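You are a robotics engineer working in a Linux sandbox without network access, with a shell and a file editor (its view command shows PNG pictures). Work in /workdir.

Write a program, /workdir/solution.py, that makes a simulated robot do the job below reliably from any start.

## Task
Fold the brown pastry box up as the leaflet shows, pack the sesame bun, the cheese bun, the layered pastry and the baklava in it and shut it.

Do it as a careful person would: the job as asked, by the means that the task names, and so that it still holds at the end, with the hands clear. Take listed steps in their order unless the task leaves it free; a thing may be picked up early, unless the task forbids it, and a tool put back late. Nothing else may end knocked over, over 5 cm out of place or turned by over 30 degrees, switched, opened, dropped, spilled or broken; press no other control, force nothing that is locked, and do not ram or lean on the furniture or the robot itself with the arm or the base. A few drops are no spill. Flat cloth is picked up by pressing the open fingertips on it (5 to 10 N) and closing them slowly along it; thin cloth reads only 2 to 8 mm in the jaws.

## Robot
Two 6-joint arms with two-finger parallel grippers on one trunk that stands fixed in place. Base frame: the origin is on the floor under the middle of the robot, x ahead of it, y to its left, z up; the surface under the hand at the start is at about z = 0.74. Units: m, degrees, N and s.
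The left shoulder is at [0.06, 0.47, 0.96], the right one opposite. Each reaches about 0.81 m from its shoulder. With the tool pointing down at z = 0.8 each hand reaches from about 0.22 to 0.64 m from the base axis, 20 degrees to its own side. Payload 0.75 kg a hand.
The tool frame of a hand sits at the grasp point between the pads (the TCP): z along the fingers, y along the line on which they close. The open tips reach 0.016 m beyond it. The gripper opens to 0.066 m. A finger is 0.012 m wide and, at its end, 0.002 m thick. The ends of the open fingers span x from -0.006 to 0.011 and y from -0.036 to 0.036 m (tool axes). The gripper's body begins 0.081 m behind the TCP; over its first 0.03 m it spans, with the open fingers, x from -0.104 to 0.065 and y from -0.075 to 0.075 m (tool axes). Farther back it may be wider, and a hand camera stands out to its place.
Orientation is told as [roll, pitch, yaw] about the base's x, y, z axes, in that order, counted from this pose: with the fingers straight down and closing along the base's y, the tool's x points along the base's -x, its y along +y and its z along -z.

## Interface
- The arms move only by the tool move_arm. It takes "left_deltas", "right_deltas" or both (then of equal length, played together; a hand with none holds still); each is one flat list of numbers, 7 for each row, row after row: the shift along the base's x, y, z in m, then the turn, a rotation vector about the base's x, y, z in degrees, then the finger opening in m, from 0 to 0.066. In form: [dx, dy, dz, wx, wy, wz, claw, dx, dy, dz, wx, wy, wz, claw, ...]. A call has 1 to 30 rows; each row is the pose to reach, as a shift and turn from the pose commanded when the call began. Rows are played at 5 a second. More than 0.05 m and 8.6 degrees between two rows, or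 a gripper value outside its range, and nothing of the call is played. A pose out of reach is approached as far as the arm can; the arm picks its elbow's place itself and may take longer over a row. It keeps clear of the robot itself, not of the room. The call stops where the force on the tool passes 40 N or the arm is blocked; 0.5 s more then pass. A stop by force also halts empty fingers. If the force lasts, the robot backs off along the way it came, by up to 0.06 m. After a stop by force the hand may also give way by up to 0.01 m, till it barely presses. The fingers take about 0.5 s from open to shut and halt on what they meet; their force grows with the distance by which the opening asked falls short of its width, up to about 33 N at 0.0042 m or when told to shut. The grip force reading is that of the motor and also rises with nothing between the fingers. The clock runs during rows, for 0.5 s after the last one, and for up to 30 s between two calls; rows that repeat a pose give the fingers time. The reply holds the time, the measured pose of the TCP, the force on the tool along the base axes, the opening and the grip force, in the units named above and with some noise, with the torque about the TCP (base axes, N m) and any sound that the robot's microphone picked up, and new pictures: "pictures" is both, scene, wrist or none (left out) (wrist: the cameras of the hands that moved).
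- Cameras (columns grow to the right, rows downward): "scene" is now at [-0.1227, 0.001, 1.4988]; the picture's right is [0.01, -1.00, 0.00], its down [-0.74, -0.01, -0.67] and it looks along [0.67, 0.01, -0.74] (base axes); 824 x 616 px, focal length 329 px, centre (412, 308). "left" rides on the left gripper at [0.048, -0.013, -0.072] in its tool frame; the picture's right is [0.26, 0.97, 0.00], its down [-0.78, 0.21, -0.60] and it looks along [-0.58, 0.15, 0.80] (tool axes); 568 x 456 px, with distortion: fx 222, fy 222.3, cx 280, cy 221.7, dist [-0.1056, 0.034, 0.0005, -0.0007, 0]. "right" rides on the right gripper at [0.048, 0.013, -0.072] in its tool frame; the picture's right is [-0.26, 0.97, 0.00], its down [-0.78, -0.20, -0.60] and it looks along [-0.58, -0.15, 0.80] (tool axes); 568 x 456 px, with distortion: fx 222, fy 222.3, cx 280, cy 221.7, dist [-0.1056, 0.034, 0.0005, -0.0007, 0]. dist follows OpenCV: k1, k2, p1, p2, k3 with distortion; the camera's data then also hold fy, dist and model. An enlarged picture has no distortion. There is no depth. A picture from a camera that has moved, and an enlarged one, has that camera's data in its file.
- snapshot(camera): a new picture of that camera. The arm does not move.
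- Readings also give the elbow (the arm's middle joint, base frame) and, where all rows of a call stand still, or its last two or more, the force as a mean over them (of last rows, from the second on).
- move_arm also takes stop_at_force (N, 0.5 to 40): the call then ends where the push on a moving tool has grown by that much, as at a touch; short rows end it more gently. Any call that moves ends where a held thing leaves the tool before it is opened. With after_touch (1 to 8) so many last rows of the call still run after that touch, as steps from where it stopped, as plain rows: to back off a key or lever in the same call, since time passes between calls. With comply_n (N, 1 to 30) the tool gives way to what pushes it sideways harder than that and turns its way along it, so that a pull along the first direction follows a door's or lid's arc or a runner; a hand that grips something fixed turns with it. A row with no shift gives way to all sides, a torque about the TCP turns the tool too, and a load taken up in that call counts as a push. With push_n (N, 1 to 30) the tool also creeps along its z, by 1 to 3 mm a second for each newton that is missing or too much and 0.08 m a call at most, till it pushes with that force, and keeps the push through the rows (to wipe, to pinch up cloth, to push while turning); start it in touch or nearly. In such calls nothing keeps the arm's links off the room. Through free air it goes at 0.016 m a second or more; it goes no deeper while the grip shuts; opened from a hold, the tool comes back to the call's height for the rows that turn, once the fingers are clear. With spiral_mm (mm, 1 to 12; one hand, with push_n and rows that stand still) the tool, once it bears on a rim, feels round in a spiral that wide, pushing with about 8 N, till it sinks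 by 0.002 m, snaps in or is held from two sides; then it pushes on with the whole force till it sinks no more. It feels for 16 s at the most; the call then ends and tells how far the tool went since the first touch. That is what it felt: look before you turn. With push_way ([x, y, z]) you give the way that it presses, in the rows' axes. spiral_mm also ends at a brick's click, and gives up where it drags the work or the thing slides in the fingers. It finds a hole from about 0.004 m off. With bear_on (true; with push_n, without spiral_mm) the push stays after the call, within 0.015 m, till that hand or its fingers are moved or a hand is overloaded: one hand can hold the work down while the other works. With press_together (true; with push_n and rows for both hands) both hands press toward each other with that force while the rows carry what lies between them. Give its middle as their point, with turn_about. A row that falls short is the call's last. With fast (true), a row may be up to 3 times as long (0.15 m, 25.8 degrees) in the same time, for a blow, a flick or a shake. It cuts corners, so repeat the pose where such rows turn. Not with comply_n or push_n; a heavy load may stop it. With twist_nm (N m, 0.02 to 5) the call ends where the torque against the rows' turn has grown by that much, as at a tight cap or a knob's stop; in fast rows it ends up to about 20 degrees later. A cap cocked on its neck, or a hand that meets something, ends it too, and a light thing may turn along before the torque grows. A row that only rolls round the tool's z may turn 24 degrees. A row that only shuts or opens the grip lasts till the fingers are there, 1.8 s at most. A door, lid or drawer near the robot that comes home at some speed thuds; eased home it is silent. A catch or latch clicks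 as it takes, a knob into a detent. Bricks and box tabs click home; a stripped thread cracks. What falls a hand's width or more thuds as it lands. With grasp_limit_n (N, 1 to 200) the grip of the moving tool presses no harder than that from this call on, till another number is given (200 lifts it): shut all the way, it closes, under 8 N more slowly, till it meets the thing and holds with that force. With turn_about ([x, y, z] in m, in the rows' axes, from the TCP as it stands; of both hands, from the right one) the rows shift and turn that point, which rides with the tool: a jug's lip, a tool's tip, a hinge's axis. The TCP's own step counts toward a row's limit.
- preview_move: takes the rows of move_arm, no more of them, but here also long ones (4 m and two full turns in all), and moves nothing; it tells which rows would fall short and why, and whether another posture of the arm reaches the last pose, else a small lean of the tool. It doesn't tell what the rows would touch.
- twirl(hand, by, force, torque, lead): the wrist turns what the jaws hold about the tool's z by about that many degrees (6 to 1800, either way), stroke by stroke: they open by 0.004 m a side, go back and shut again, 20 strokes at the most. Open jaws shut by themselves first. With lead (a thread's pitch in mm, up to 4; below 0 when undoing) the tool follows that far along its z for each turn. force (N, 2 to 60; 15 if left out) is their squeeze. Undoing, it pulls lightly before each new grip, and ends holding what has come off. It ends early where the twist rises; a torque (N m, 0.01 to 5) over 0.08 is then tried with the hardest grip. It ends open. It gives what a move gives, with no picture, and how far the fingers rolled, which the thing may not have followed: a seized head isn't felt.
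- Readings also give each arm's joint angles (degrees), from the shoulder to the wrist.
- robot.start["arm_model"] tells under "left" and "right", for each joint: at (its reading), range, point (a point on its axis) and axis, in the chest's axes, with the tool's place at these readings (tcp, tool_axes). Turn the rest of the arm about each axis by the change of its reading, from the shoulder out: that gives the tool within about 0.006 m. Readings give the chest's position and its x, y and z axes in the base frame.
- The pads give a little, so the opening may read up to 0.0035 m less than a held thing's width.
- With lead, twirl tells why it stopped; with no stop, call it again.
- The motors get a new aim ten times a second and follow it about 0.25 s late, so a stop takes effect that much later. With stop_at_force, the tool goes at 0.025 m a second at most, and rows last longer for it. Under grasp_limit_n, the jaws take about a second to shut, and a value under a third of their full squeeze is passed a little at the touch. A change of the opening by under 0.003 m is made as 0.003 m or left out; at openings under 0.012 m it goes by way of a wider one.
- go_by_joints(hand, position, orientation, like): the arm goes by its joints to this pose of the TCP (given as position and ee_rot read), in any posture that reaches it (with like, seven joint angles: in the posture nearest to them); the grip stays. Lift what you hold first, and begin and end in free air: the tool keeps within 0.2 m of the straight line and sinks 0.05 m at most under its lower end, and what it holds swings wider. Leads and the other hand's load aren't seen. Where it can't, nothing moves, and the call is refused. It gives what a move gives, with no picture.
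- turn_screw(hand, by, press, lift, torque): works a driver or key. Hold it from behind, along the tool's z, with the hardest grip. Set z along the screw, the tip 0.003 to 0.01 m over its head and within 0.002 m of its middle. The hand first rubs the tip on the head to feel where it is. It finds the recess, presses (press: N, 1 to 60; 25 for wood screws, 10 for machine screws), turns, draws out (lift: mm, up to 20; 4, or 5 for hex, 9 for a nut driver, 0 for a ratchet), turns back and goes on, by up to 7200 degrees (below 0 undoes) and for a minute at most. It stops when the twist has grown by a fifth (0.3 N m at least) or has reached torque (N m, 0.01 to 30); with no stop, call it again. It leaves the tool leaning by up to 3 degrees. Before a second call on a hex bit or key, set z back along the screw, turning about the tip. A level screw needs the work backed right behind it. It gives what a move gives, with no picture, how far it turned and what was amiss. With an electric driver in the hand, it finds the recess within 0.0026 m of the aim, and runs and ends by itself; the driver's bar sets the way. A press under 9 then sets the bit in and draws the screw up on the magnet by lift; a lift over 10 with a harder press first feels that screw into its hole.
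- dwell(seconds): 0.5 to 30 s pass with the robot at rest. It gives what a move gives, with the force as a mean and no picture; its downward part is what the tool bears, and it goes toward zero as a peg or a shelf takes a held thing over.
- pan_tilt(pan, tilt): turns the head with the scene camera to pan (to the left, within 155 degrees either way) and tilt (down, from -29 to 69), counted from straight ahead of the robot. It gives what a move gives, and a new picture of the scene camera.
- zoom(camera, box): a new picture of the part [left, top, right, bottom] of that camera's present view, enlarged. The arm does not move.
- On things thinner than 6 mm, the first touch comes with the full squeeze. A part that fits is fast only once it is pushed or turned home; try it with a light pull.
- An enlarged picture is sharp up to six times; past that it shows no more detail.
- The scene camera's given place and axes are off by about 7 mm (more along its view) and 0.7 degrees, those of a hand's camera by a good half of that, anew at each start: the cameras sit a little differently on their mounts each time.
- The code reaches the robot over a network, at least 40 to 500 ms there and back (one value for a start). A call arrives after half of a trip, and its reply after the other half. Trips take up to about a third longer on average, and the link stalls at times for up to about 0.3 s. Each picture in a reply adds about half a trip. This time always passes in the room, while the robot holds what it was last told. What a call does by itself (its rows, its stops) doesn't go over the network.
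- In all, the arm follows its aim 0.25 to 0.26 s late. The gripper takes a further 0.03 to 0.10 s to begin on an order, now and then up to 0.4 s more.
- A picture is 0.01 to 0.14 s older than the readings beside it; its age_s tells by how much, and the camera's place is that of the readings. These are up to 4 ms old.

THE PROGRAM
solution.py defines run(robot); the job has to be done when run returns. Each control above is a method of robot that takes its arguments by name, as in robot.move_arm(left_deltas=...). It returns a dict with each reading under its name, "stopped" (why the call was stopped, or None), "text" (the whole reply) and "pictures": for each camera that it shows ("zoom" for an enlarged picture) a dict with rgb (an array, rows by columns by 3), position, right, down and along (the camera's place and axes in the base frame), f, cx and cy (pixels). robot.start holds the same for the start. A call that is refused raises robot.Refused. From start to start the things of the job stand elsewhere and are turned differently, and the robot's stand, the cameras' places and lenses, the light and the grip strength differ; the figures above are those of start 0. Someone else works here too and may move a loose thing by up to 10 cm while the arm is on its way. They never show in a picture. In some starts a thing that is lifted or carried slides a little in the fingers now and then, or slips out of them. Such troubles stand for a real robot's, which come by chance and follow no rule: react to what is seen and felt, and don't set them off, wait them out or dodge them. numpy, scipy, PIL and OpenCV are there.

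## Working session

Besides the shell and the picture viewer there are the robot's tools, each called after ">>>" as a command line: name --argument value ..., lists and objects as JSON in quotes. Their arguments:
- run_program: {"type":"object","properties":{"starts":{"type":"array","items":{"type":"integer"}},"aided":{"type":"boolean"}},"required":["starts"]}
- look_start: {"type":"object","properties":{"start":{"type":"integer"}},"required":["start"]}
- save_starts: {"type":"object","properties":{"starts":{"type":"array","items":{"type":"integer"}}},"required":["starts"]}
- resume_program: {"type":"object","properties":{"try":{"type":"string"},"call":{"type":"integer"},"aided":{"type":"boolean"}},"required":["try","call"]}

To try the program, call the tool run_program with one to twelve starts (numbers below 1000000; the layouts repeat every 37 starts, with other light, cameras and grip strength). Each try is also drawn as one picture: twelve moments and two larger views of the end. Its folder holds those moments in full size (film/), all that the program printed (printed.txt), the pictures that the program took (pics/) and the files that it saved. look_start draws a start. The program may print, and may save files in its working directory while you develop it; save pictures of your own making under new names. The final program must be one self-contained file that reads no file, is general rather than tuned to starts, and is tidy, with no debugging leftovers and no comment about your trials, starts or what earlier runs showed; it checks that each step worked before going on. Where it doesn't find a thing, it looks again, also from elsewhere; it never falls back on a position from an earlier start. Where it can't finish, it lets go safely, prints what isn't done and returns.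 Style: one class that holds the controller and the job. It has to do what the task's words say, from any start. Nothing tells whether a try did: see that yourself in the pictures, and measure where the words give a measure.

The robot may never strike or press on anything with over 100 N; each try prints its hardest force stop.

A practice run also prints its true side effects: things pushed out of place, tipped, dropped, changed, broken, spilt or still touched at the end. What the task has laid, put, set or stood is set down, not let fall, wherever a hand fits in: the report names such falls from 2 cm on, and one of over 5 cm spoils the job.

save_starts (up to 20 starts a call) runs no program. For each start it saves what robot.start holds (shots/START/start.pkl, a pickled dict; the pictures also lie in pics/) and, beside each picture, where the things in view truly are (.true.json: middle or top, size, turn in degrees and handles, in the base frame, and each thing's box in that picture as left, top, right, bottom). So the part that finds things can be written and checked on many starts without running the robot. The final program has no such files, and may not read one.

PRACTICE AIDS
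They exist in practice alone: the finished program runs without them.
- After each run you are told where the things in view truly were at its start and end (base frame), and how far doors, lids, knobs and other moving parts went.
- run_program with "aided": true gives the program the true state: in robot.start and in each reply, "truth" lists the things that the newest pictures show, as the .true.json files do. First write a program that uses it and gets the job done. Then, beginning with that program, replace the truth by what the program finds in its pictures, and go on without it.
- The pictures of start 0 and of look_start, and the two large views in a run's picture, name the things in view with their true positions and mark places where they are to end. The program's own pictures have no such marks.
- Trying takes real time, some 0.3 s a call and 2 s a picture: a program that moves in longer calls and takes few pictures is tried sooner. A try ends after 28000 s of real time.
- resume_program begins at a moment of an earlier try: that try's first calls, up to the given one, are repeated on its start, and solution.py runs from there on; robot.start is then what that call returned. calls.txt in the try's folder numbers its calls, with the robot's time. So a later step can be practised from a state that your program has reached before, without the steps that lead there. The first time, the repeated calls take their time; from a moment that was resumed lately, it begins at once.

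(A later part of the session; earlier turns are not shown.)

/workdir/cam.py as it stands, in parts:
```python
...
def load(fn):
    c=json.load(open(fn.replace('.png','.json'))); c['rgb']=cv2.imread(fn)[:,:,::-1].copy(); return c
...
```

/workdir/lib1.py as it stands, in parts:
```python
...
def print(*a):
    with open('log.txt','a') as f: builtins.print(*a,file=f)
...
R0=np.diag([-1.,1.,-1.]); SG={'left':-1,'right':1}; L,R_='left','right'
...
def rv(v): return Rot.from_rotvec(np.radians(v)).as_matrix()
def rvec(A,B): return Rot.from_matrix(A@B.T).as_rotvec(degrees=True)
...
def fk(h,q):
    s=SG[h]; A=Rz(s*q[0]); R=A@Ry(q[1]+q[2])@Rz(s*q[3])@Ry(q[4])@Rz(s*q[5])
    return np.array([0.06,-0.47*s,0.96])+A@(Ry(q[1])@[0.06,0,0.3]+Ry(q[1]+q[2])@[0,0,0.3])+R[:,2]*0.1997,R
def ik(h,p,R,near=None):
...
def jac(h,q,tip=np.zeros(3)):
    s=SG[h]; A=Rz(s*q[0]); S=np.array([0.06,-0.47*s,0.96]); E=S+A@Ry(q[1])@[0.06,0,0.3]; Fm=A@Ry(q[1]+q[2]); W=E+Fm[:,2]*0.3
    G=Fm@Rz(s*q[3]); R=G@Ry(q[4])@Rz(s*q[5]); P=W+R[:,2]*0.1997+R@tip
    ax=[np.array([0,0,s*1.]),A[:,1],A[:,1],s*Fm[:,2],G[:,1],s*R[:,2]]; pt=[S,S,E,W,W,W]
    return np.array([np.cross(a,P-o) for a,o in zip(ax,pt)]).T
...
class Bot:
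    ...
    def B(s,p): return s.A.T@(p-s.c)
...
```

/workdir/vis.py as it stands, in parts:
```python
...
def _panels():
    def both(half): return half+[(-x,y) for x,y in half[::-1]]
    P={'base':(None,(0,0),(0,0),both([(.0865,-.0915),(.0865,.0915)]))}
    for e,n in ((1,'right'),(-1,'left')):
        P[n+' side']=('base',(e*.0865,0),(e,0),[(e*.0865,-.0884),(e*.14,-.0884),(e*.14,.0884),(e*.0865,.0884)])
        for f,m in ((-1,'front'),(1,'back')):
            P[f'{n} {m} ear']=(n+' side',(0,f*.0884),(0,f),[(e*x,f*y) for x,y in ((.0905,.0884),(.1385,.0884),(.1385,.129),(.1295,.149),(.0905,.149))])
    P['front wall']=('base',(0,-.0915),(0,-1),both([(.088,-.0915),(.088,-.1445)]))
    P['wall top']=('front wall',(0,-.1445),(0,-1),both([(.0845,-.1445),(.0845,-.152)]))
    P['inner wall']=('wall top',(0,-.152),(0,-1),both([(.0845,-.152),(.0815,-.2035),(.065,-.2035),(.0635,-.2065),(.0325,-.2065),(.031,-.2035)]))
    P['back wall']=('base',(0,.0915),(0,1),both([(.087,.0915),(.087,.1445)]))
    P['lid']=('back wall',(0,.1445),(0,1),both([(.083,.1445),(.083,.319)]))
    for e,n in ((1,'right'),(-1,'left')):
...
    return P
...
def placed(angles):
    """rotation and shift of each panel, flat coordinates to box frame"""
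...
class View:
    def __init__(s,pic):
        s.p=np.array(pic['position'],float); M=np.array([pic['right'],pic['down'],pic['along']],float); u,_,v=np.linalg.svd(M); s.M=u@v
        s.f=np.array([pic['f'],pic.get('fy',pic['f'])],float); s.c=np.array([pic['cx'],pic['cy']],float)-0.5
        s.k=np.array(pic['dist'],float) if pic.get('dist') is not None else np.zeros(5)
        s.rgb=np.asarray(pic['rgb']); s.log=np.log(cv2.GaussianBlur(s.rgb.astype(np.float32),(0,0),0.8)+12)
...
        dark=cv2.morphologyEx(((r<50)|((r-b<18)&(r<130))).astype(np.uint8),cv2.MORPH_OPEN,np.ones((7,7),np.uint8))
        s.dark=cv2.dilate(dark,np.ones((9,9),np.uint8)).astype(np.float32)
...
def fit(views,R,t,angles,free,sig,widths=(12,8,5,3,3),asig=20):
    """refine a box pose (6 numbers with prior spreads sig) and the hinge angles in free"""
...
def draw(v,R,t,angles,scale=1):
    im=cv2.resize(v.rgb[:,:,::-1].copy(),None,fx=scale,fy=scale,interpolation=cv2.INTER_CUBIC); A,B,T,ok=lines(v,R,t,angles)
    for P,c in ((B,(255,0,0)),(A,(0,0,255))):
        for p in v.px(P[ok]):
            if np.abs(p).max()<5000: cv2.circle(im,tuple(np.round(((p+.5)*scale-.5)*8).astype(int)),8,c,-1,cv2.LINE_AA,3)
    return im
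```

```bash
cd /workdir; python3 - <<'E'
import re
s=open('vis.py').read()
s=s.replace("((.0895,.0884),(.1385,.0884),(.1385,.129),(.1285,.149),(.0895,.149))","((.0905,.0884),(.1385,.0884),(.1385,.129),(.1295,.149),(.0905,.149))")
s=s.replace("both([(.082,.1445),(.082,.318)])","both([(.083,.1445),(.083,.319)])")
s=s.replace("""        arc=[(.082+.046*np.sin(t),.2005-.0495*np.cos(t)) for t in np.linspace(0,np.pi/2,7)]
        P[n+' lid wing']=('lid',(e*.082,0),(e,0),[(e*x,y) for x,y in arc+[(.128,.2955),(.1115,.312),(.082,.312)]])""","""        arc=[(.083,.1513),(.091,.153),(.101,.160),(.111,.170),(.120,.184),(.129,.201),(.129,.2955),(.083,.313)]
        P[n+' lid wing']=('lid',(e*.083,0),(e,0),[(e*x,y) for x,y in arc])""")
s=s.replace("P['lid flap']=('lid',(0,.318),(0,1),both([(.078,.318),(.078,.345),(.0665,.365)]))","P['lid flap']=('lid',(0,.319),(0,1),both([(.0785,.319),(.0665,.365)]))")
s=s.replace("dark=cv2.morphologyEx((s.rgb[...,0]<62).astype(np.uint8)","r,b=s.rgb[...,0].astype(int),s.rgb[...,2].astype(int)\n        dark=cv2.morphologyEx(((r<50)|((r-b<18)&(r<130))).astype(np.uint8)")
open('vis.py','w').write(s)
E
ls runs; ls runs/019_start0 runs/019_start0/pics; cat runs/019_start0/log.txt | cut -c1-200
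```

```text
002_start0
003_start0
004_start0
005_start0
006_start0
006_start7
007_start0
008_start0
009_start0
010_start0
011_start0
012_start8
013_start8
014_start119
014_start156
014_start193
014_start45
014_start8
014_start82
015_start8
016_start8
017_start8
018_start0
019_start0
runs/019_start0:
calls.txt
film
film.png
log.txt
pics
printed.txt
solution.py
state_ears.txt
state_near.txt

runs/019_start0/pics:
000_left.json
000_left.png
000_right.json
000_right.png
000_scene.json
000_scene.png
002_scene.json
002_scene.png
018_left.json
018_left.png
029_left.json
029_left.png
031_left.json
031_left.png
031_right.json
031_right.png
035_zoom.json
035_zoom.png
039_zoom.json
039_zoom.png
046_zoom.json
046_zoom.png
057_left.json
057_left.png
068_left.json
068_left.png
079_left.json
079_left.png
090_left.json
090_left.png
092_left.json
092_left.png
092_right.json
092_right.png
096_zoom.json
096_zoom.png
100_zoom.json
100_zoom.png
110_zoom.json
110_zoom.png
112_left.json
112_left.png
116_zoom.json
116_zoom.png
[6] touch k=0 off=-8.1 r B [-51   5   2] err [-0.5  0.2 -1. ] F [-0.4 -0.5 26.6] g 0.0 q [ 64  58  60   3  27 155]
[13] touch k=2 off=0.5 l B [149  29   0] err [-0.2  0.   0.1] F [ 0.  -0.1  1.4] g 0.066 q [ 29  61  48  11  79 115]
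[14] edge l B [140  31   0] err [0.7 1.1 0.1] F [18.5  0.8 -0.2] g 0.066 q [ 30  58  54  11  75 115]
[15] lift l B [106  16  26] err [-21.  -15.4  -9.3] F [ 6.6 -5.1 -1.3] g 0.066 q [ 32  53  59  12  78 116]
    [15] [0.399, 0.137, 0.741] 1.0 0 rs=9
[22] touch k=2 off=0.1 l B [155  33   0] err [0.  0.  0.1] F [-7.6  3.2  3.7] g 0.0657 q [ 28  61  49  11  78 114]
[23] edge l B [137  33   0] err [-2.   2.6 -0.1] F [13.9  3.7  1.3] g 0.066 q [ 29  57  56  11  75 115]
[24] lift l B [121  32  31] err [-3.2 -0.1 -3.8] F [12.8 -3.3 -0.8] g 0.066 q [ 30  51  62  12  76 115]
    [24] [0.399, 0.137, 0.741] 1.0 0 rs=48
[25] over l B [61 33 35] err [ 2.9  3.  -2.4] F [ 7.6 -2.  -1.7] g 0.0252 q [ 32  44  76  12  67 116]
    [25] [0.399, 0.138, 0.741] 1.0 0 rs=128
   far [28] [0.399, 0.138, 0.741] 1.0 0 rs=71
[30] drag r B [-28   2   2] err [-2.4  1.  -0.7] F [-1.7 -0.8 12.6] g 0.0 q [ 62  61  54   6  31 151]
   dragged [31] [0.421, 0.14, 0.741] 2.0 0 rs=71
===== near call 32 t 51.4
[36] touch k=0 off=-12.7 r B [ 34 -41  -1] err [-0.8 -0.8 -4.3] F [-0.7  1.  26.3] g 0.0 q [ 52  62  54  21  28 129]
    [37] [0.421, 0.14, 0.741] 2.0 0 rs=71
[44] touch k=2 off=1.0 l B [-151  -30    0] err [-0.3  0.1  0.1] F [ 1.4 -2.2  1.2] g 0.0654 q [ 60  31 110 -16  29 165]
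[45] edge l B [-135  -30    0] err [4.4 0.5 0.3] F [-17.2   2.6   4.3] g 0.066 q [ 58  32 108 -15  30 163]
[46] lift l B [-101  -22   36] err [21.2  7.7  1.4] F [ 0.3 -0.4 -2.8] g 0.0657 q [ 54  28 106 -13  34 158]
    [46] [0.423, 0.14, 0.741] 2.0 0 rs=71
[53] touch k=2 off=1.1 l B [-151  -28    0] err [-0.3  0.1  0. ] F [ 0.5 -1.6  2.6] g 0.0657 q [ 60  31 110 -16  29 165]
[54] edge l B [-135  -30    0] err [3.7 0.1 0.2] F [-20.7   2.5   7.6] g 0.066 q [ 58  32 108 -16  30 163]
[55] lift l B [-101  -22   36] err [21.4  7.6  1.1] F [-0.1 -0.1 -2.8] g 0.0657 q [ 53  28 106 -13  34 158]
    [55] [0.424, 0.14, 0.741] 2.0 0 rs=71
[62] touch k=2 off=0.8 l B [-151  -29    0] err [-0.3  0.2  0. ] F [ 1.2 -1.5  2.2] g 0.0654 q [ 60  31 110 -16  29 165]
[63] edge l B [-136  -30    0] err [ 3.4 -0.1  0. ] F [-18.8   0.2   4.2] g 0.066 q [ 58  32 108 -15  30 163]
[64] lift l B [-101  -22   36] err [21.6  8.3  1.2] F [ 0.7  1.1 -2.3] g 0.0657 q [ 53  28 105 -13  35 158]
    [64] [0.424, 0.14, 0.741] 2.0 0 rs=71
[71] touch k=2 off=1.0 l B [-151  -29    0] err [-0.3  0.2  0.1] F [ 2.7 -2.6  1.2] g 0.0654 q [ 60  31 110 -16  29 165]
[72] edge l B [-134  -29    0] err [4.5 1.1 0.3] F [-20.2   1.6   5.2] g 0.066 q [ 57  32 108 -15  30 163]
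[73] lift l B [-100  -21   36] err [21.8  7.9  1.4] F [-0.4  1.1 -3.3] g 0.0657 q [ 53  28 106 -13  35 158]
    [73] [0.426, 0.139, 0.741] 2.0 0 rs=71
[75] over l B [-55 -28  36] err [ 3.4  2.1 -1.4] F [-2.3  1.2  1.3] g 0.0255 q [ 50  32  99 -10  37 151]
    [75] [0.426, 0.139, 0.741] 2.0 0 rs=71
   near [78] [0.426, 0.139, 0.741] 2.0 0 rs=71
[80] drag r B [-33 -38  -1] err [-3.  -1.  -4.3] F [4.  5.8 4.7] g 0.0 q [ 57  54  69  20  20 133]
   dragged [81] [0.372, 0.145, 0.741] -4.0 0 rs=71
===== ears call 82 t 119.4
[89] touch k=3 off=-6.6 r B [   4 -178    3] err [ 0.1  0.3 -0.4] F [-1.2  1.8 22.8] g 0.0 q [ 47  39 106  92  21  57]
    [90] [0.373, 0.147, 0.742] -4.0 0 rs=71
[92] ear l B [102  92  41] err [18.7 35.1  7.1] F [-3.4 16.6 12.5] g 0.0 q [ 30  38  86  -2  56 120]
   held [92] [0.386, 0.143, 0.741] -7.0 0 rbe=6 rs=102
   ear [95] [0.386, 0.143, 0.742] -7.0 0 bw=-1 l=1 rbe=4 rs=74
STOPPED stopped in row 12 (left hand): the force on the tool passed its limit at 86 N (the readings are from after the stop); the commanded pose is now the measured one []
[96]  l B [-140  117    1] err [-1.2  1.  50.1] F [-1.2 -0.1  8.9] g 0.0 q [ 43  18 137   0  25 127]
[96]  r B [   1 -179    4] err [ 2.  -0.8  0.5] F [-1.5 -2.5  3.1] g 0.0 q [ 47  39 106  91  21  58]
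```

```bash
cd /workdir; python3 - <<'E'
import pickle,numpy as np
np.set_printoptions(precision=4,suppress=True,linewidth=200)
log,pics=pickle.load(open('runs/007_start0/log.pkl','rb'))
for p in pics[:28]:
    h,k,pic,pos,R,q,tr=p
    print(h,k,np.round(pos,3),np.round(R[:,2],2),np.round(np.degrees(q) if np.abs(q).max()<7 else q).astype(int),len(tr) if tr else None)
print(pics[0][2].keys()); 
for t in pics[0][6]: print(t)
E
```

```text
left hi [0.4   0.154 0.864] [ 0.  0. -1.] [43 28 88  0 64 43] 17
left touch [0.397 0.158 0.757] [-0.01  0.01 -1.  ] [43 39 92  0 49 43] 17
left hi [0.401 0.154 0.865] [ 0.01 -0.   -1.  ] [ 43  28  88   0  64 133] 17
left touch [0.397 0.159 0.757] [-0.01  0.01 -1.  ] [ 43  39  92   0  49 133] 17
left hi [0.401 0.154 0.865] [ 0.  0. -1.] [ 43  28  88   0  64 -47] 17
left touch [0.398 0.158 0.758] [-0.01  0.   -1.  ] [ 43  39  92   0  49 -48] 17
left hi [0.399 0.172 0.862] [-0.   -0.5  -0.87] [ 30  20 108  39  43  93] 18
left touch [0.399 0.171 0.756] [-0.   -0.5  -0.86] [ 30  35 110  56  32  72] 18
left hi [0.37  0.178 0.861] [-0.    0.42 -0.91] [ 50  34  82 -16  84 -35] 19
left touch [0.368 0.18  0.76 ] [-0.    0.44 -0.9 ] [ 51  45  84 -17  72 -31] 19
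left hi [0.432 0.134 0.864] [ 0.5  -0.   -0.87] [ 51  26  98 -36  42  75] 19
left touch [0.433 0.134 0.761] [ 0.51  0.   -0.86] [ 51  38 100 -51  31  93] 19
left hi [0.405 0.184 0.865] [-0.34 -0.   -0.94] [35 36 76 11 84 31] 19
left touch [0.403 0.187 0.758] [-0.35 -0.   -0.94] [34 47 80 12 71 29] 19
left hi [0.394 0.091 0.861] [ 0.33 -0.49 -0.81] [ 46  21 110  23  15  70] 19
left touch [0.394 0.09  0.756] [ 0.33 -0.49 -0.8 ] [ 46  36 111 116   7 -23] 19
right hi [0.368 0.059 0.864] [-0.    0.42 -0.91] [ 55  44  62  18  53 137] 21
right touch [0.368 0.06  0.762] [ 0.    0.43 -0.9 ] [ 55  54  65  22  42 131] 21
right hi [0.368 0.058 0.861] [ 0.    0.42 -0.91] [55 45 62 18 53 47] 21
right touch [0.368 0.06  0.762] [-0.    0.43 -0.9 ] [55 54 65 22 42 41] 21
right hi [0.368 0.058 0.861] [-0.    0.42 -0.91] [ 55  45  62  17  54 -23] 21
right touch [0.368 0.061 0.765] [-0.    0.44 -0.9 ] [ 55  54  65  22  42 -29] 21
right hi [0.396 0.096 0.864] [ 0.24  0.61 -0.75] [ 57  45  68  16  27 135] 21
right touch [0.396 0.1   0.761] [ 0.25  0.62 -0.74] [ 57  56  68  29  16 122] 21
right hi [0.349 0.015 0.865] [ 0.01  0.   -1.  ] [ 59  49  49   0  81 149] 21
right touch [0.347 0.012 0.761] [-0.   -0.01 -1.  ] [ 59  57  55   0  68 149] 21
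right hi [0.347 0.016 0.863] [ 0.  0. -1.] [59 50 49  0 81 59] 21
right touch [0.347 0.013 0.761] [-0.   -0.01 -1.  ] [59 58 54  0 69 58] 21
dict_keys(['position', 'right', 'down', 'along', 'f', 'cx', 'cy', 'fy', 'dist', 'model', 'age_s', 'rgb'])
brown pastry box
sesame bun
inside
cheese bun
layered pastry
baklava
left side
inner wall
left front ear
wall top
front wall
left back ear
pastry pan
back wall
right front ear
right side
right back ear
```

```bash
cd /workdir; cat > t3.py <<'E'
import pickle,numpy as np
from vis import *
np.set_printoptions(precision=4,suppress=True,linewidth=200)
log,pics=pickle.load(open('runs/007_start0/log.pkl','rb'))
tr=pics[0][6]
print(type(tr))
for k in list(tr)[:12]: print(k,tr[k] if isinstance(tr,dict) else '')
E
python3 t3.py; cat t1.py
```

```text
<class 'dict'>
brown pastry box {'name': 'brown pastry box', 'centre': [0.399, 0.134, 0.741], 'size': [0.173, 0.183, 0.003], 'yaw': 0.0, 'tilt': 0, 'foot_top_z': [0.74, 0.743]}
sesame bun {'name': 'sesame bun', 'centre': [0.601, -0.232, 0.759], 'size': [0.051, 0.066, 0.03], 'yaw': 80.0, 'tilt': 0, 'foot_top_z': [0.744, 0.774]}
inside {'name': 'brown pastry box inside', 'top': [0.399, 0.135, 0.743], 'size': [0.146, 0.146], 'yaw': 0.0}
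cheese bun {'name': 'cheese bun', 'centre': [0.514, -0.133, 0.759], 'size': [0.051, 0.066, 0.03], 'yaw': 80.0, 'tilt': 0, 'foot_top_z': [0.744, 0.774]}
layered pastry {'name': 'layered pastry', 'centre': [0.616, -0.151, 0.757], 'size': [0.046, 0.056, 0.027], 'yaw': 80.0, 'tilt': 0, 'foot_top_z': [0.744, 0.771]}
baklava {'name': 'baklava', 'centre': [0.499, -0.214, 0.756], 'size': [0.038, 0.048, 0.025], 'yaw': 80.0, 'tilt': 0, 'foot_top_z': [0.744, 0.769]}
left side {'name': 'brown pastry box left side', 'centre': [0.286, 0.133, 0.741], 'moves': 'turns', 'axis': [-0.01, 1.0, 0.0], 'pivot': [0.313, 0.133, 0.741], 'now': 0.0, 'shut_open': [90.0, 0.0]}
inner wall {'name': 'brown pastry box inner wall', 'centre': [0.401, -0.044, 0.741], 'handles': [[0.401, -0.062, 0.741]], 'moves': 'turns', 'axis': [-1.0, -0.01, 0.0], 'pivot': [0.401, -0.018, 0.741], 'now': -0.0, 'shut_open': [90.0, 0.0]}
left front ear {'name': 'brown pastry box left front ear', 'centre': [0.287, 0.015, 0.741], 'handles': [[0.298, -0.007, 0.741]], 'moves': 'turns', 'axis': [-1.0, -0.01, 0.0], 'pivot': [0.286, 0.045, 0.741], 'now': -0.0, 'shut_open': [90.0, 0.0]}
wall top {'name': 'brown pastry box wall top', 'centre': [0.401, -0.014, 0.741], 'moves': 'turns', 'axis': [-1.0, -0.01, 0.0], 'pivot': [0.401, -0.011, 0.741], 'now': -0.0, 'shut_open': [90.0, 0.0]}
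front wall {'name': 'brown pastry box front wall', 'centre': [0.4, 0.015, 0.741], 'moves': 'turns', 'axis': [-1.0, -0.01, 0.0], 'pivot': [0.4, 0.042, 0.741], 'now': -0.0, 'shut_open': [90.0, 0.0]}
left back ear {'name': 'brown pastry box left back ear', 'centre': [0.286, 0.25, 0.741], 'handles': [[0.296, 0.273, 0.741]], 'moves': 'turns', 'axis': [1.0, 0.01, 0.0], 'pivot': [0.285, 0.221, 0.741], 'now': 0.0, 'shut_open': [90.0, 0.0]}
from vis import *; import cam,time
v=View(cam.load('runs/019_start0/pics/002_scene.png'))
R=np.eye(3); t=np.array([.399,.134,.74]); a=np.zeros(len(NAMES))
t0=time.time(); R,t,a,q=fit([v],R,t,a,[],[.02,.02,1e-3,.1,.1,3]); print(t,Rot.from_matrix(R).as_rotvec(degrees=True),q,time.time()-t0,len(SAMPLES))
v=View(cam.load('runs/019_start0/pics/116_zoom.png')); a[1]=74; R=Rot.from_euler('z',-7,degrees=True).as_matrix(); t=t+[-.013,.009,0]
R,t,a,q=fit([v],R,t,a,[1,2,3],[.02,.02,.02,1,1,3],widths=(25,15,8,5,3,3)); print(t,Rot.from_matrix(R).as_rotvec(degrees=True),a,q)
cv2.imwrite('m.png',draw(v,R,t,a,2))
```

```bash
cd /workdir; cat > t3.py <<'E'
import pickle,numpy as np
from vis import *
import lib1
np.set_printoptions(precision=1,suppress=True,linewidth=200)
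log,pics=pickle.load(open('runs/007_start0/log.pkl','rb'))
Rs0,ts0=placed(np.zeros(len(NAMES)))
CEN={'brown pastry box':(0,0),'left side':(-.1133,0),'right side':(.1133,0),'inner wall':(0,-.178),'front wall':(0,-.119),'back wall':(0,.119),'wall top':(0,-.148),'left front ear':(-.1135,-.119),'right front ear':(.1135,-.119),'left back ear':(-.1135,.1175),'right back ear':(.1135,.1175),'lid':(0,.232),'lid flap':(0,.342)}
def truepose(tr):
    A=np.array([CEN[k] for k in tr if k in CEN]); B=np.array([tr[k]['centre'][:2] for k in tr if k in CEN])
    a,b=A-A.mean(0),B-B.mean(0); th=np.arctan2((a[:,0]*b[:,1]-a[:,1]*b[:,0]).sum(),(a*b).sum())
    R=Rot.from_euler('z',th).as_matrix(); return R,np.r_[B.mean(0)-R[:2,:2]@A.mean(0),.74]
ims=[];out=[]
for h,k,pic,pos,Rh,q,tr in pics:
    v=View(pic); R0,t0=truepose(tr); a=np.zeros(len(NAMES))
    best=None
    tip=pos+Rh[:,2]*.015
    for dv in ([0,0,0],[3,0,0],[-3,0,0],[0,3,0],[0,-3,0],[0,0,3],[0,0,-3]):
        Q=Rot.from_rotvec(dv,degrees=True).as_matrix()
        R,t,_,f=fit([v],Q@R0,tip+Q@(t0-tip),a,[],[.02,.02,.02,6,6,6],widths=(20,14,10,7,5,3,3,3))
        if best is None or f['good']*f['n']>best[2]['good']*best[2]['n']: best=R,t,f
    R,t,f=best
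    # true hand = T0 * T^-1 * read hand
    E=R0@R.T; ttip=t0+E@(tip-t); e=Rot.from_matrix(E).as_rotvec(degrees=True)
    print(h[0],k[:2],np.round(np.degrees(q)).astype(int) if np.abs(q).max()<7 else np.round(q).astype(int),'n',f['n'],'%.2f'%f['good'],'dtip',(ttip-tip)*1000,'rot base',e,'rot tool',Rh.T@e,'ztip %.1f'%((ttip[2]-.743)*1000))
    ims.append(draw(v,R,t,a)); out.append((h,k,pos,Rh,q,ttip-tip,e,f['good']))
pickle.dump(out,open('err007.pkl','wb'))
cv2.imwrite('m.png',np.vstack([np.hstack(ims[i:i+3]) for i in (0,6,16)]))
E
python3 t3.py
```

```text
l hi [43 28 88  0 64 43] n 172 0.98 dtip [-5.2 -6.3  4.4] rot base [-2.5  0.4  1.2] rot tool [ 2.5  0.4 -1.2] ztip 110.5
l to [43 39 92  0 49 43] n 91 0.93 dtip [-6.2  0.8  5.9] rot base [-2.9  0.6  0.4] rot tool [ 2.9  0.6 -0.4] ztip 5.2
l hi [ 43  28  88   0  64 133] n 209 1.00 dtip [ 1.3 -8.9  4.4] rot base [-2.9 -0.1  1.3] rot tool [ 0.1  2.9 -1.3] ztip 111.4
l to [ 43  39  92   0  49 133] n 93 1.00 dtip [ 1.9 -8.3  3. ] rot base [-2.6 -0.5  1.4] rot tool [ 0.4  2.6 -1.4] ztip 2.2
l hi [ 43  28  88   0  64 -47] n 190 0.99 dtip [-2.8  0.9  3.8] rot base [-2.1 -0.1  1.1] rot tool [-0.1 -2.1 -1.1] ztip 111.1
l to [ 43  39  92   0  49 -48] n 71 0.86 dtip [ -5.5 -10.4   2.3] rot base [-1.4 -1.4  2.4] rot tool [-1.4 -1.4 -2.4] ztip 1.8
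l hi [ 30  20 108  39  43  93] n 242 0.99 dtip [ 6.8 -2.1  8.6] rot base [-1.9 -0.7  2.3] rot tool [ 1.7  1.9 -1.7] ztip 114.2
l to [ 30  35 110  56  32  72] n 78 0.85 dtip [-3.2 -8.8  8. ] rot base [-0.4 -4.5  1.4] rot tool [4.6 0.4 1.1] ztip 7.6
l hi [ 50  34  82 -16  84 -35] n 289 0.98 dtip [-5.4 -0.9  2.6] rot base [-2.1  0.5  0.7] rot tool [ 0.8 -2.1 -0.4] ztip 107.4
l to [ 51  45  84 -17  72 -31] n 96 0.84 dtip [-4.6 -2.4 -3.1] rot base [-1.5 -0.9  1.8] rot tool [-0.1 -1.5 -2. ] ztip 0.2
l hi [ 51  26  98 -36  42  75] n 194 1.00 dtip [-7.7 -4.6 -0.2] rot base [-2.5  1.2  0.7] rot tool [ 1.8  1.2 -1.9] ztip 108.2
l to [ 51  38 100 -51  31  93] n 85 0.96 dtip [-13.3   1.6  -0.4] rot base [-2.6  1.1  0.1] rot tool [ 2.2  1.1 -1.4] ztip 4.9
l hi [35 36 76 11 84 31] n 269 1.00 dtip [-3.3 -7.3  5.4] rot base [-2.2  0.   1.4] rot tool [ 2.5 -0.  -0.6] ztip 113.5
l to [34 47 80 12 71 29] n 59 0.95 dtip [-0.7 -7.4  4.6] rot base [-1.9  0.2  1.8] rot tool [ 2.4  0.2 -1. ] ztip 5.2
l hi [ 46  21 110  23  15  70] n 236 1.00 dtip [ 2.5 -1.6 10.1] rot base [-2.2  0.4  1.7] rot tool [ 1.5  0.6 -2.3] ztip 116.2
l to [ 46  36 111 116   7 -23] n 97 1.00 dtip [-0.3  3.6  2.4] rot base [-0.2  0.1  2.6] rot tool [ 0.3 -1.3 -2.2] ztip 3.0
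r hi [ 55  44  62  18  53 137] n 156 0.97 dtip [-0.7 -1.  -0.1] rot base [-2.1 -2.3  2.9] rot tool [-0.8 -2.1 -3.6] ztip 107.7
r to [ 55  54  65  22  42 131] n 74 0.92 dtip [ 1.  -2.9  0.4] rot base [-2.1 -0.3  3.8] rot tool [ 1.4 -2.  -3.6] ztip 6.3
r hi [55 45 62 18 53 47] n 260 0.98 dtip [-2.1 -3.1 -0.1] rot base [-2.  -2.   3.3] rot tool [ 2.  -0.4 -3.8] ztip 104.1
r to [55 54 65 22 42 41] n 136 0.96 dtip [-4.7 -5.  -0.6] rot base [-1.6 -1.7  3.8] rot tool [ 1.6  0.1 -4.2] ztip 5.2
r hi [ 55  45  62  17  54 -23] n 251 0.97 dtip [-0.6 -4.5 -0.4] rot base [-2.3 -1.8  3.2] rot tool [ 1.   2.1 -3.7] ztip 104.1
r to [ 55  54  65  22  42 -29] n 104 0.97 dtip [-3.1 -5.6 -0.6] rot base [-2.3 -1.7  4.1] rot tool [ 0.6  2.2 -4.4] ztip 8.2
r hi [ 57  45  68  16  27 135] n 282 0.97 dtip [-5.6 -1.4 -0.4] rot base [-2.2 -2.6  3.4] rot tool [ 0.2 -1.1 -4.7] ztip 109.1
r to [ 57  56  68  29  16 122] n 109 0.96 dtip [-8.  -0.9 -0.6] rot base [-2.1 -2.4  4.2] rot tool [ 0.9 -0.8 -5.2] ztip 6.2
r hi [ 59  49  49   0  81 149] n 170 0.95 dtip [ 3.6 -1.6  4. ] rot base [-2.1 -1.9  2.9] rot tool [-1.9 -2.1 -2.9] ztip 111.4
r to [ 59  57  55   0  68 149] n 72 0.96 dtip [ 3.1 -1.8  3.9] rot base [-2.  -1.5  3.3] rot tool [-1.6 -2.  -3.3] ztip 6.6
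r hi [59 50 49  0 81 59] n 194 0.99 dtip [ 2.1 -3.7  3.9] rot base [-1.9 -1.5  3. ] rot tool [ 1.9 -1.5 -3. ] ztip 109.1
r to [59 58 54  0 69 58] n 80 0.99 dtip [ 1.  -3.7  3.8] rot base [-1.6 -1.1  3.6] rot tool [ 1.6 -1.1 -3.6] ztip 6.4
```

View /workdir/m.png

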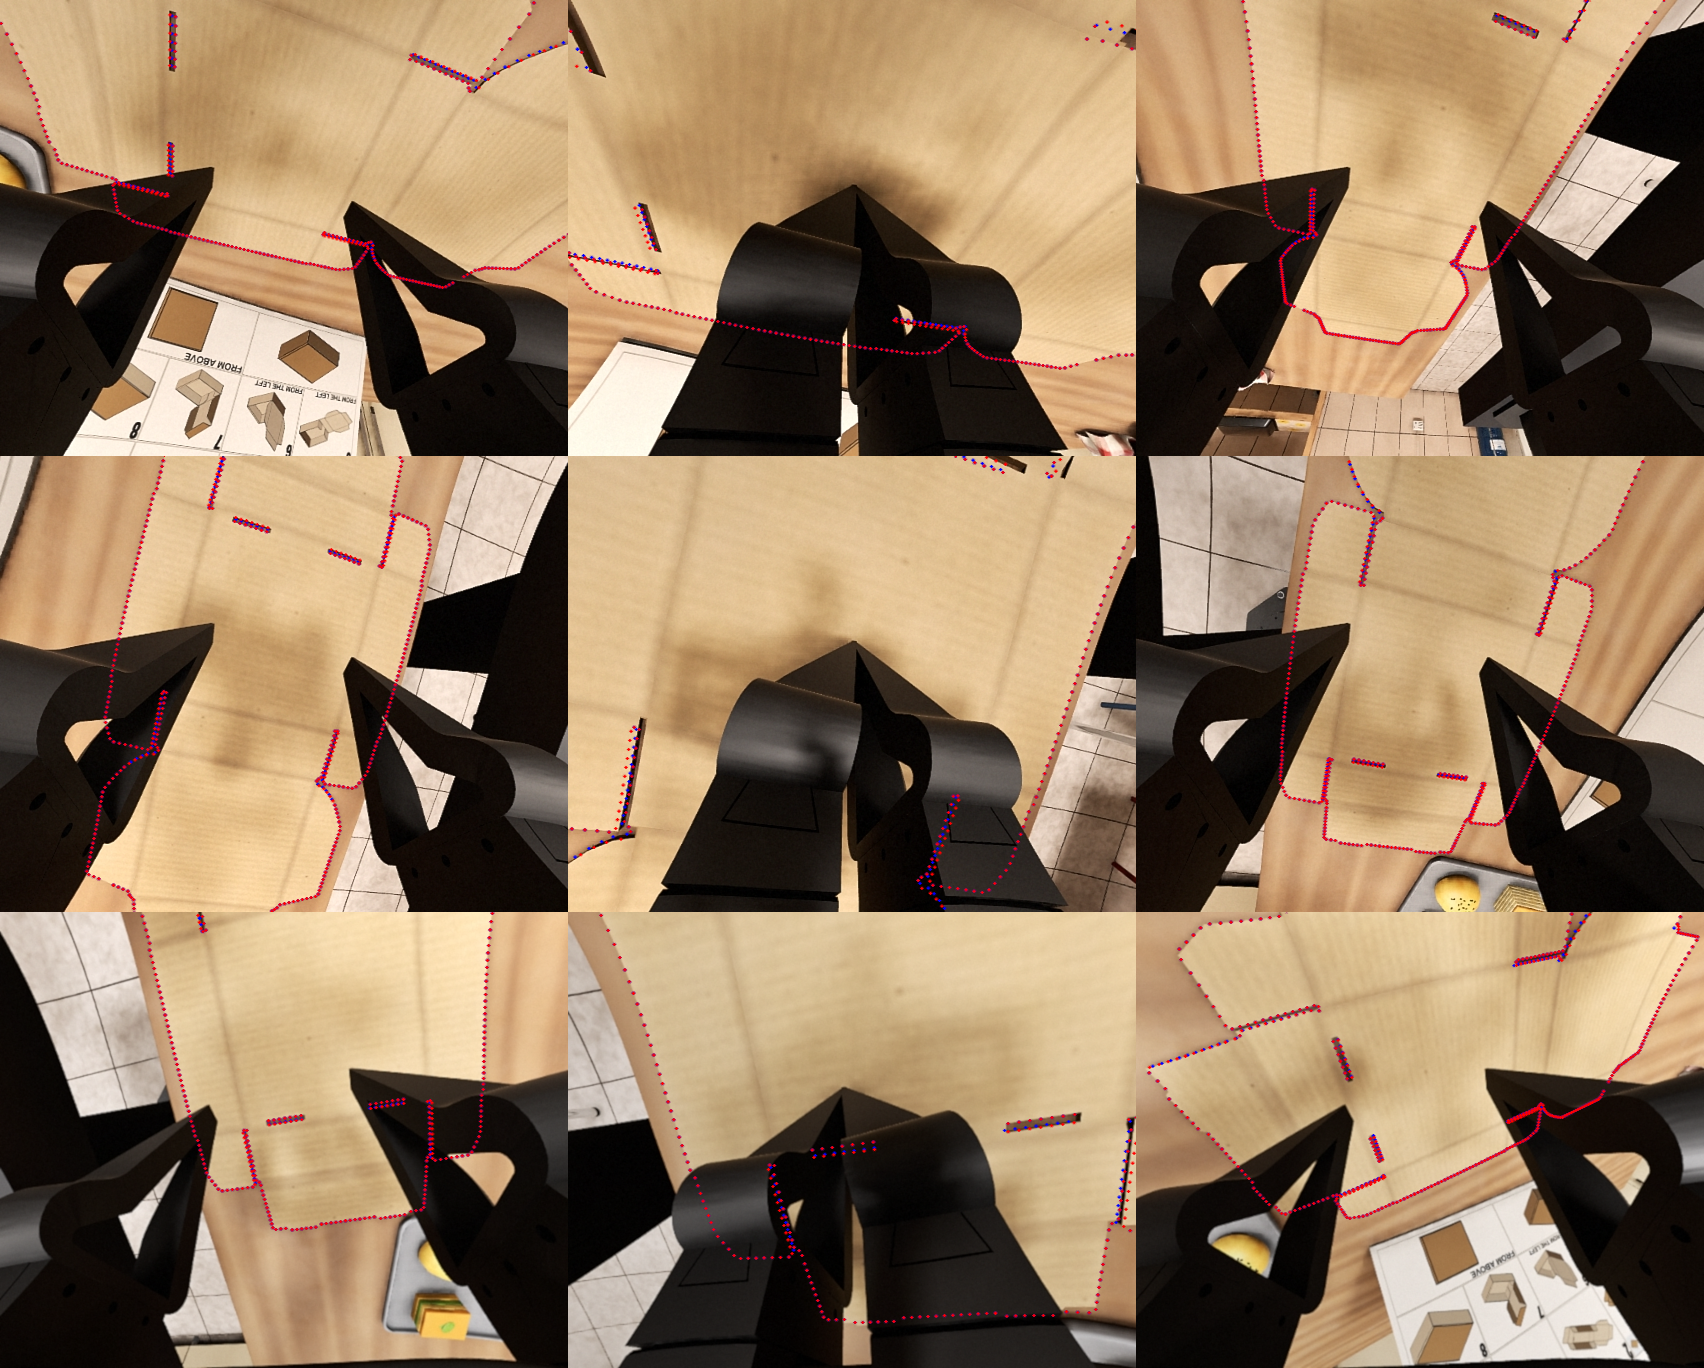

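```bash
cd /workdir; cat > t4.py <<'E'
import pickle,numpy as np
from lib1 import *
from builtins import print
from scipy.optimize import least_squares
np.set_printoptions(precision=1,suppress=True,linewidth=200)
out=pickle.load(open('err007.pkl','rb'))
for hand in SG:
  D=[o for o in out if o[0]==hand and o[1]=='hi']
  for usemount,useflex in ((0,0),(1,0),(1,1)):
    def res(x,show=False):
        r=[]
        for h,k,pos,Rh,q,dt,e,g in D:
            q=np.array(q,float); q=np.radians(q) if np.abs(q).max()>7 else q
            q=ik(h,pos,Rh,q)
            tau=-jac(h,q,np.array([-0.01,0,-0.12]))[2]
            p,R=fk(h,q+np.radians(x[:6]+x[12:18]*tau))
            tip=p+R@(np.array([0,0,.015])+x[6:9]/1000); R=R@rv(x[9:12])
            a=(tip-(pos+Rh[:,2]*.015+dt))*1000; b=rvec(R,rv(e)@Rh)
            if show: print('    ',a,b)
            r+=[*a,*(b/.25)]
        return np.r_[r,x[:6]/2,x[6:9]/(3 if usemount else .01),x[9:12]/(.4 if usemount else .001),x[12:]/(3 if useflex else .001)]
    s=least_squares(res,np.zeros(18)); print(hand,usemount,useflex,'cost %.1f'%s.cost,s.x[:6],s.x[6:9],s.x[9:12],s.x[12:])
  res(s.x,True)
E
python3 t4.py
```

```text
left 0 0 cost 90.9 [-0.2 -1.1  0.8  2.2 -1.3  0.1] [ 0. -0.  0.] [-0.  0. -0.] [ 0.  0.  0.  0. -0.  0.]
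left 1 0 cost 9.2 [-0.4 -0.9  1.   2.  -1.7 -0. ] [ 4.4 -2.4 -1.2] [-0.1  0.5  0. ] [-0.  0.  0.  0.  0.  0.]
left 1 1 cost 9.0 [-0.4 -1.2  0.9  2.  -1.7 -0. ] [ 4.3 -2.4 -1.1] [-0.1  0.5  0. ] [-0.   0.6  0.2  1.3  0.4  0.1]
     [ 0.2 -0.3 -0.1] [ 0.1  0.1 -0. ]
     [0.4 0.4 0.2] [-0.   0.1 -0. ]
     [-0.3 -0.8  0.3] [0.1 0.  0.1]
     [-0.  -0.9 -0. ] [ 0.  -0.   0.1]
     [ 0.2  0.5 -0.3] [-0.  -0.1  0.1]
     [0.2 0.4 0.6] [ 0.1  0.1 -0. ]
     [ 0.1 -0.3  0.4] [-0.1  0.   0. ]
     [-0.8  0.1 -0.9] [ 0.2 -0.5  0.2]
right 0 0 cost 20.1 [ 0.6  0.  -0.6 -2.5  1.4 -1.8] [ 0.  0. -0.] [-0.  0. -0.] [-0.  0.  0.  0.  0.  0.]
right 1 0 cost 10.2 [ 0.6  0.7 -1.2 -2.6  1.4 -1.7] [ 1.1 -0.  -4.5] [-0.2  0.1 -0.1] [ 0.  0.  0. -0.  0.  0.]
right 1 1 cost 9.8 [ 0.6  0.4 -1.3 -2.6  1.4 -1.7] [ 1.1 -0.1 -4.2] [-0.2  0.1 -0.1] [ 0.   0.6  0.5 -0.9  1.5  0.1]
     [-0.1 -1.4  0.5] [ 0.1 -0.   0.3]
     [ 0.3 -0.5 -0.1] [ 0.1 -0.   0.1]
     [-0.4 -0.1 -0.2] [ 0.1 -0.2  0.2]
     [ 1.   1.1 -0. ] [-0.1 -0.  -0.2]
     [-1.  -0.3 -0.3] [ 0.1  0.  -0.2]
     [-0.5  0.5 -0.3] [-0.1 -0.1 -0.3]
```

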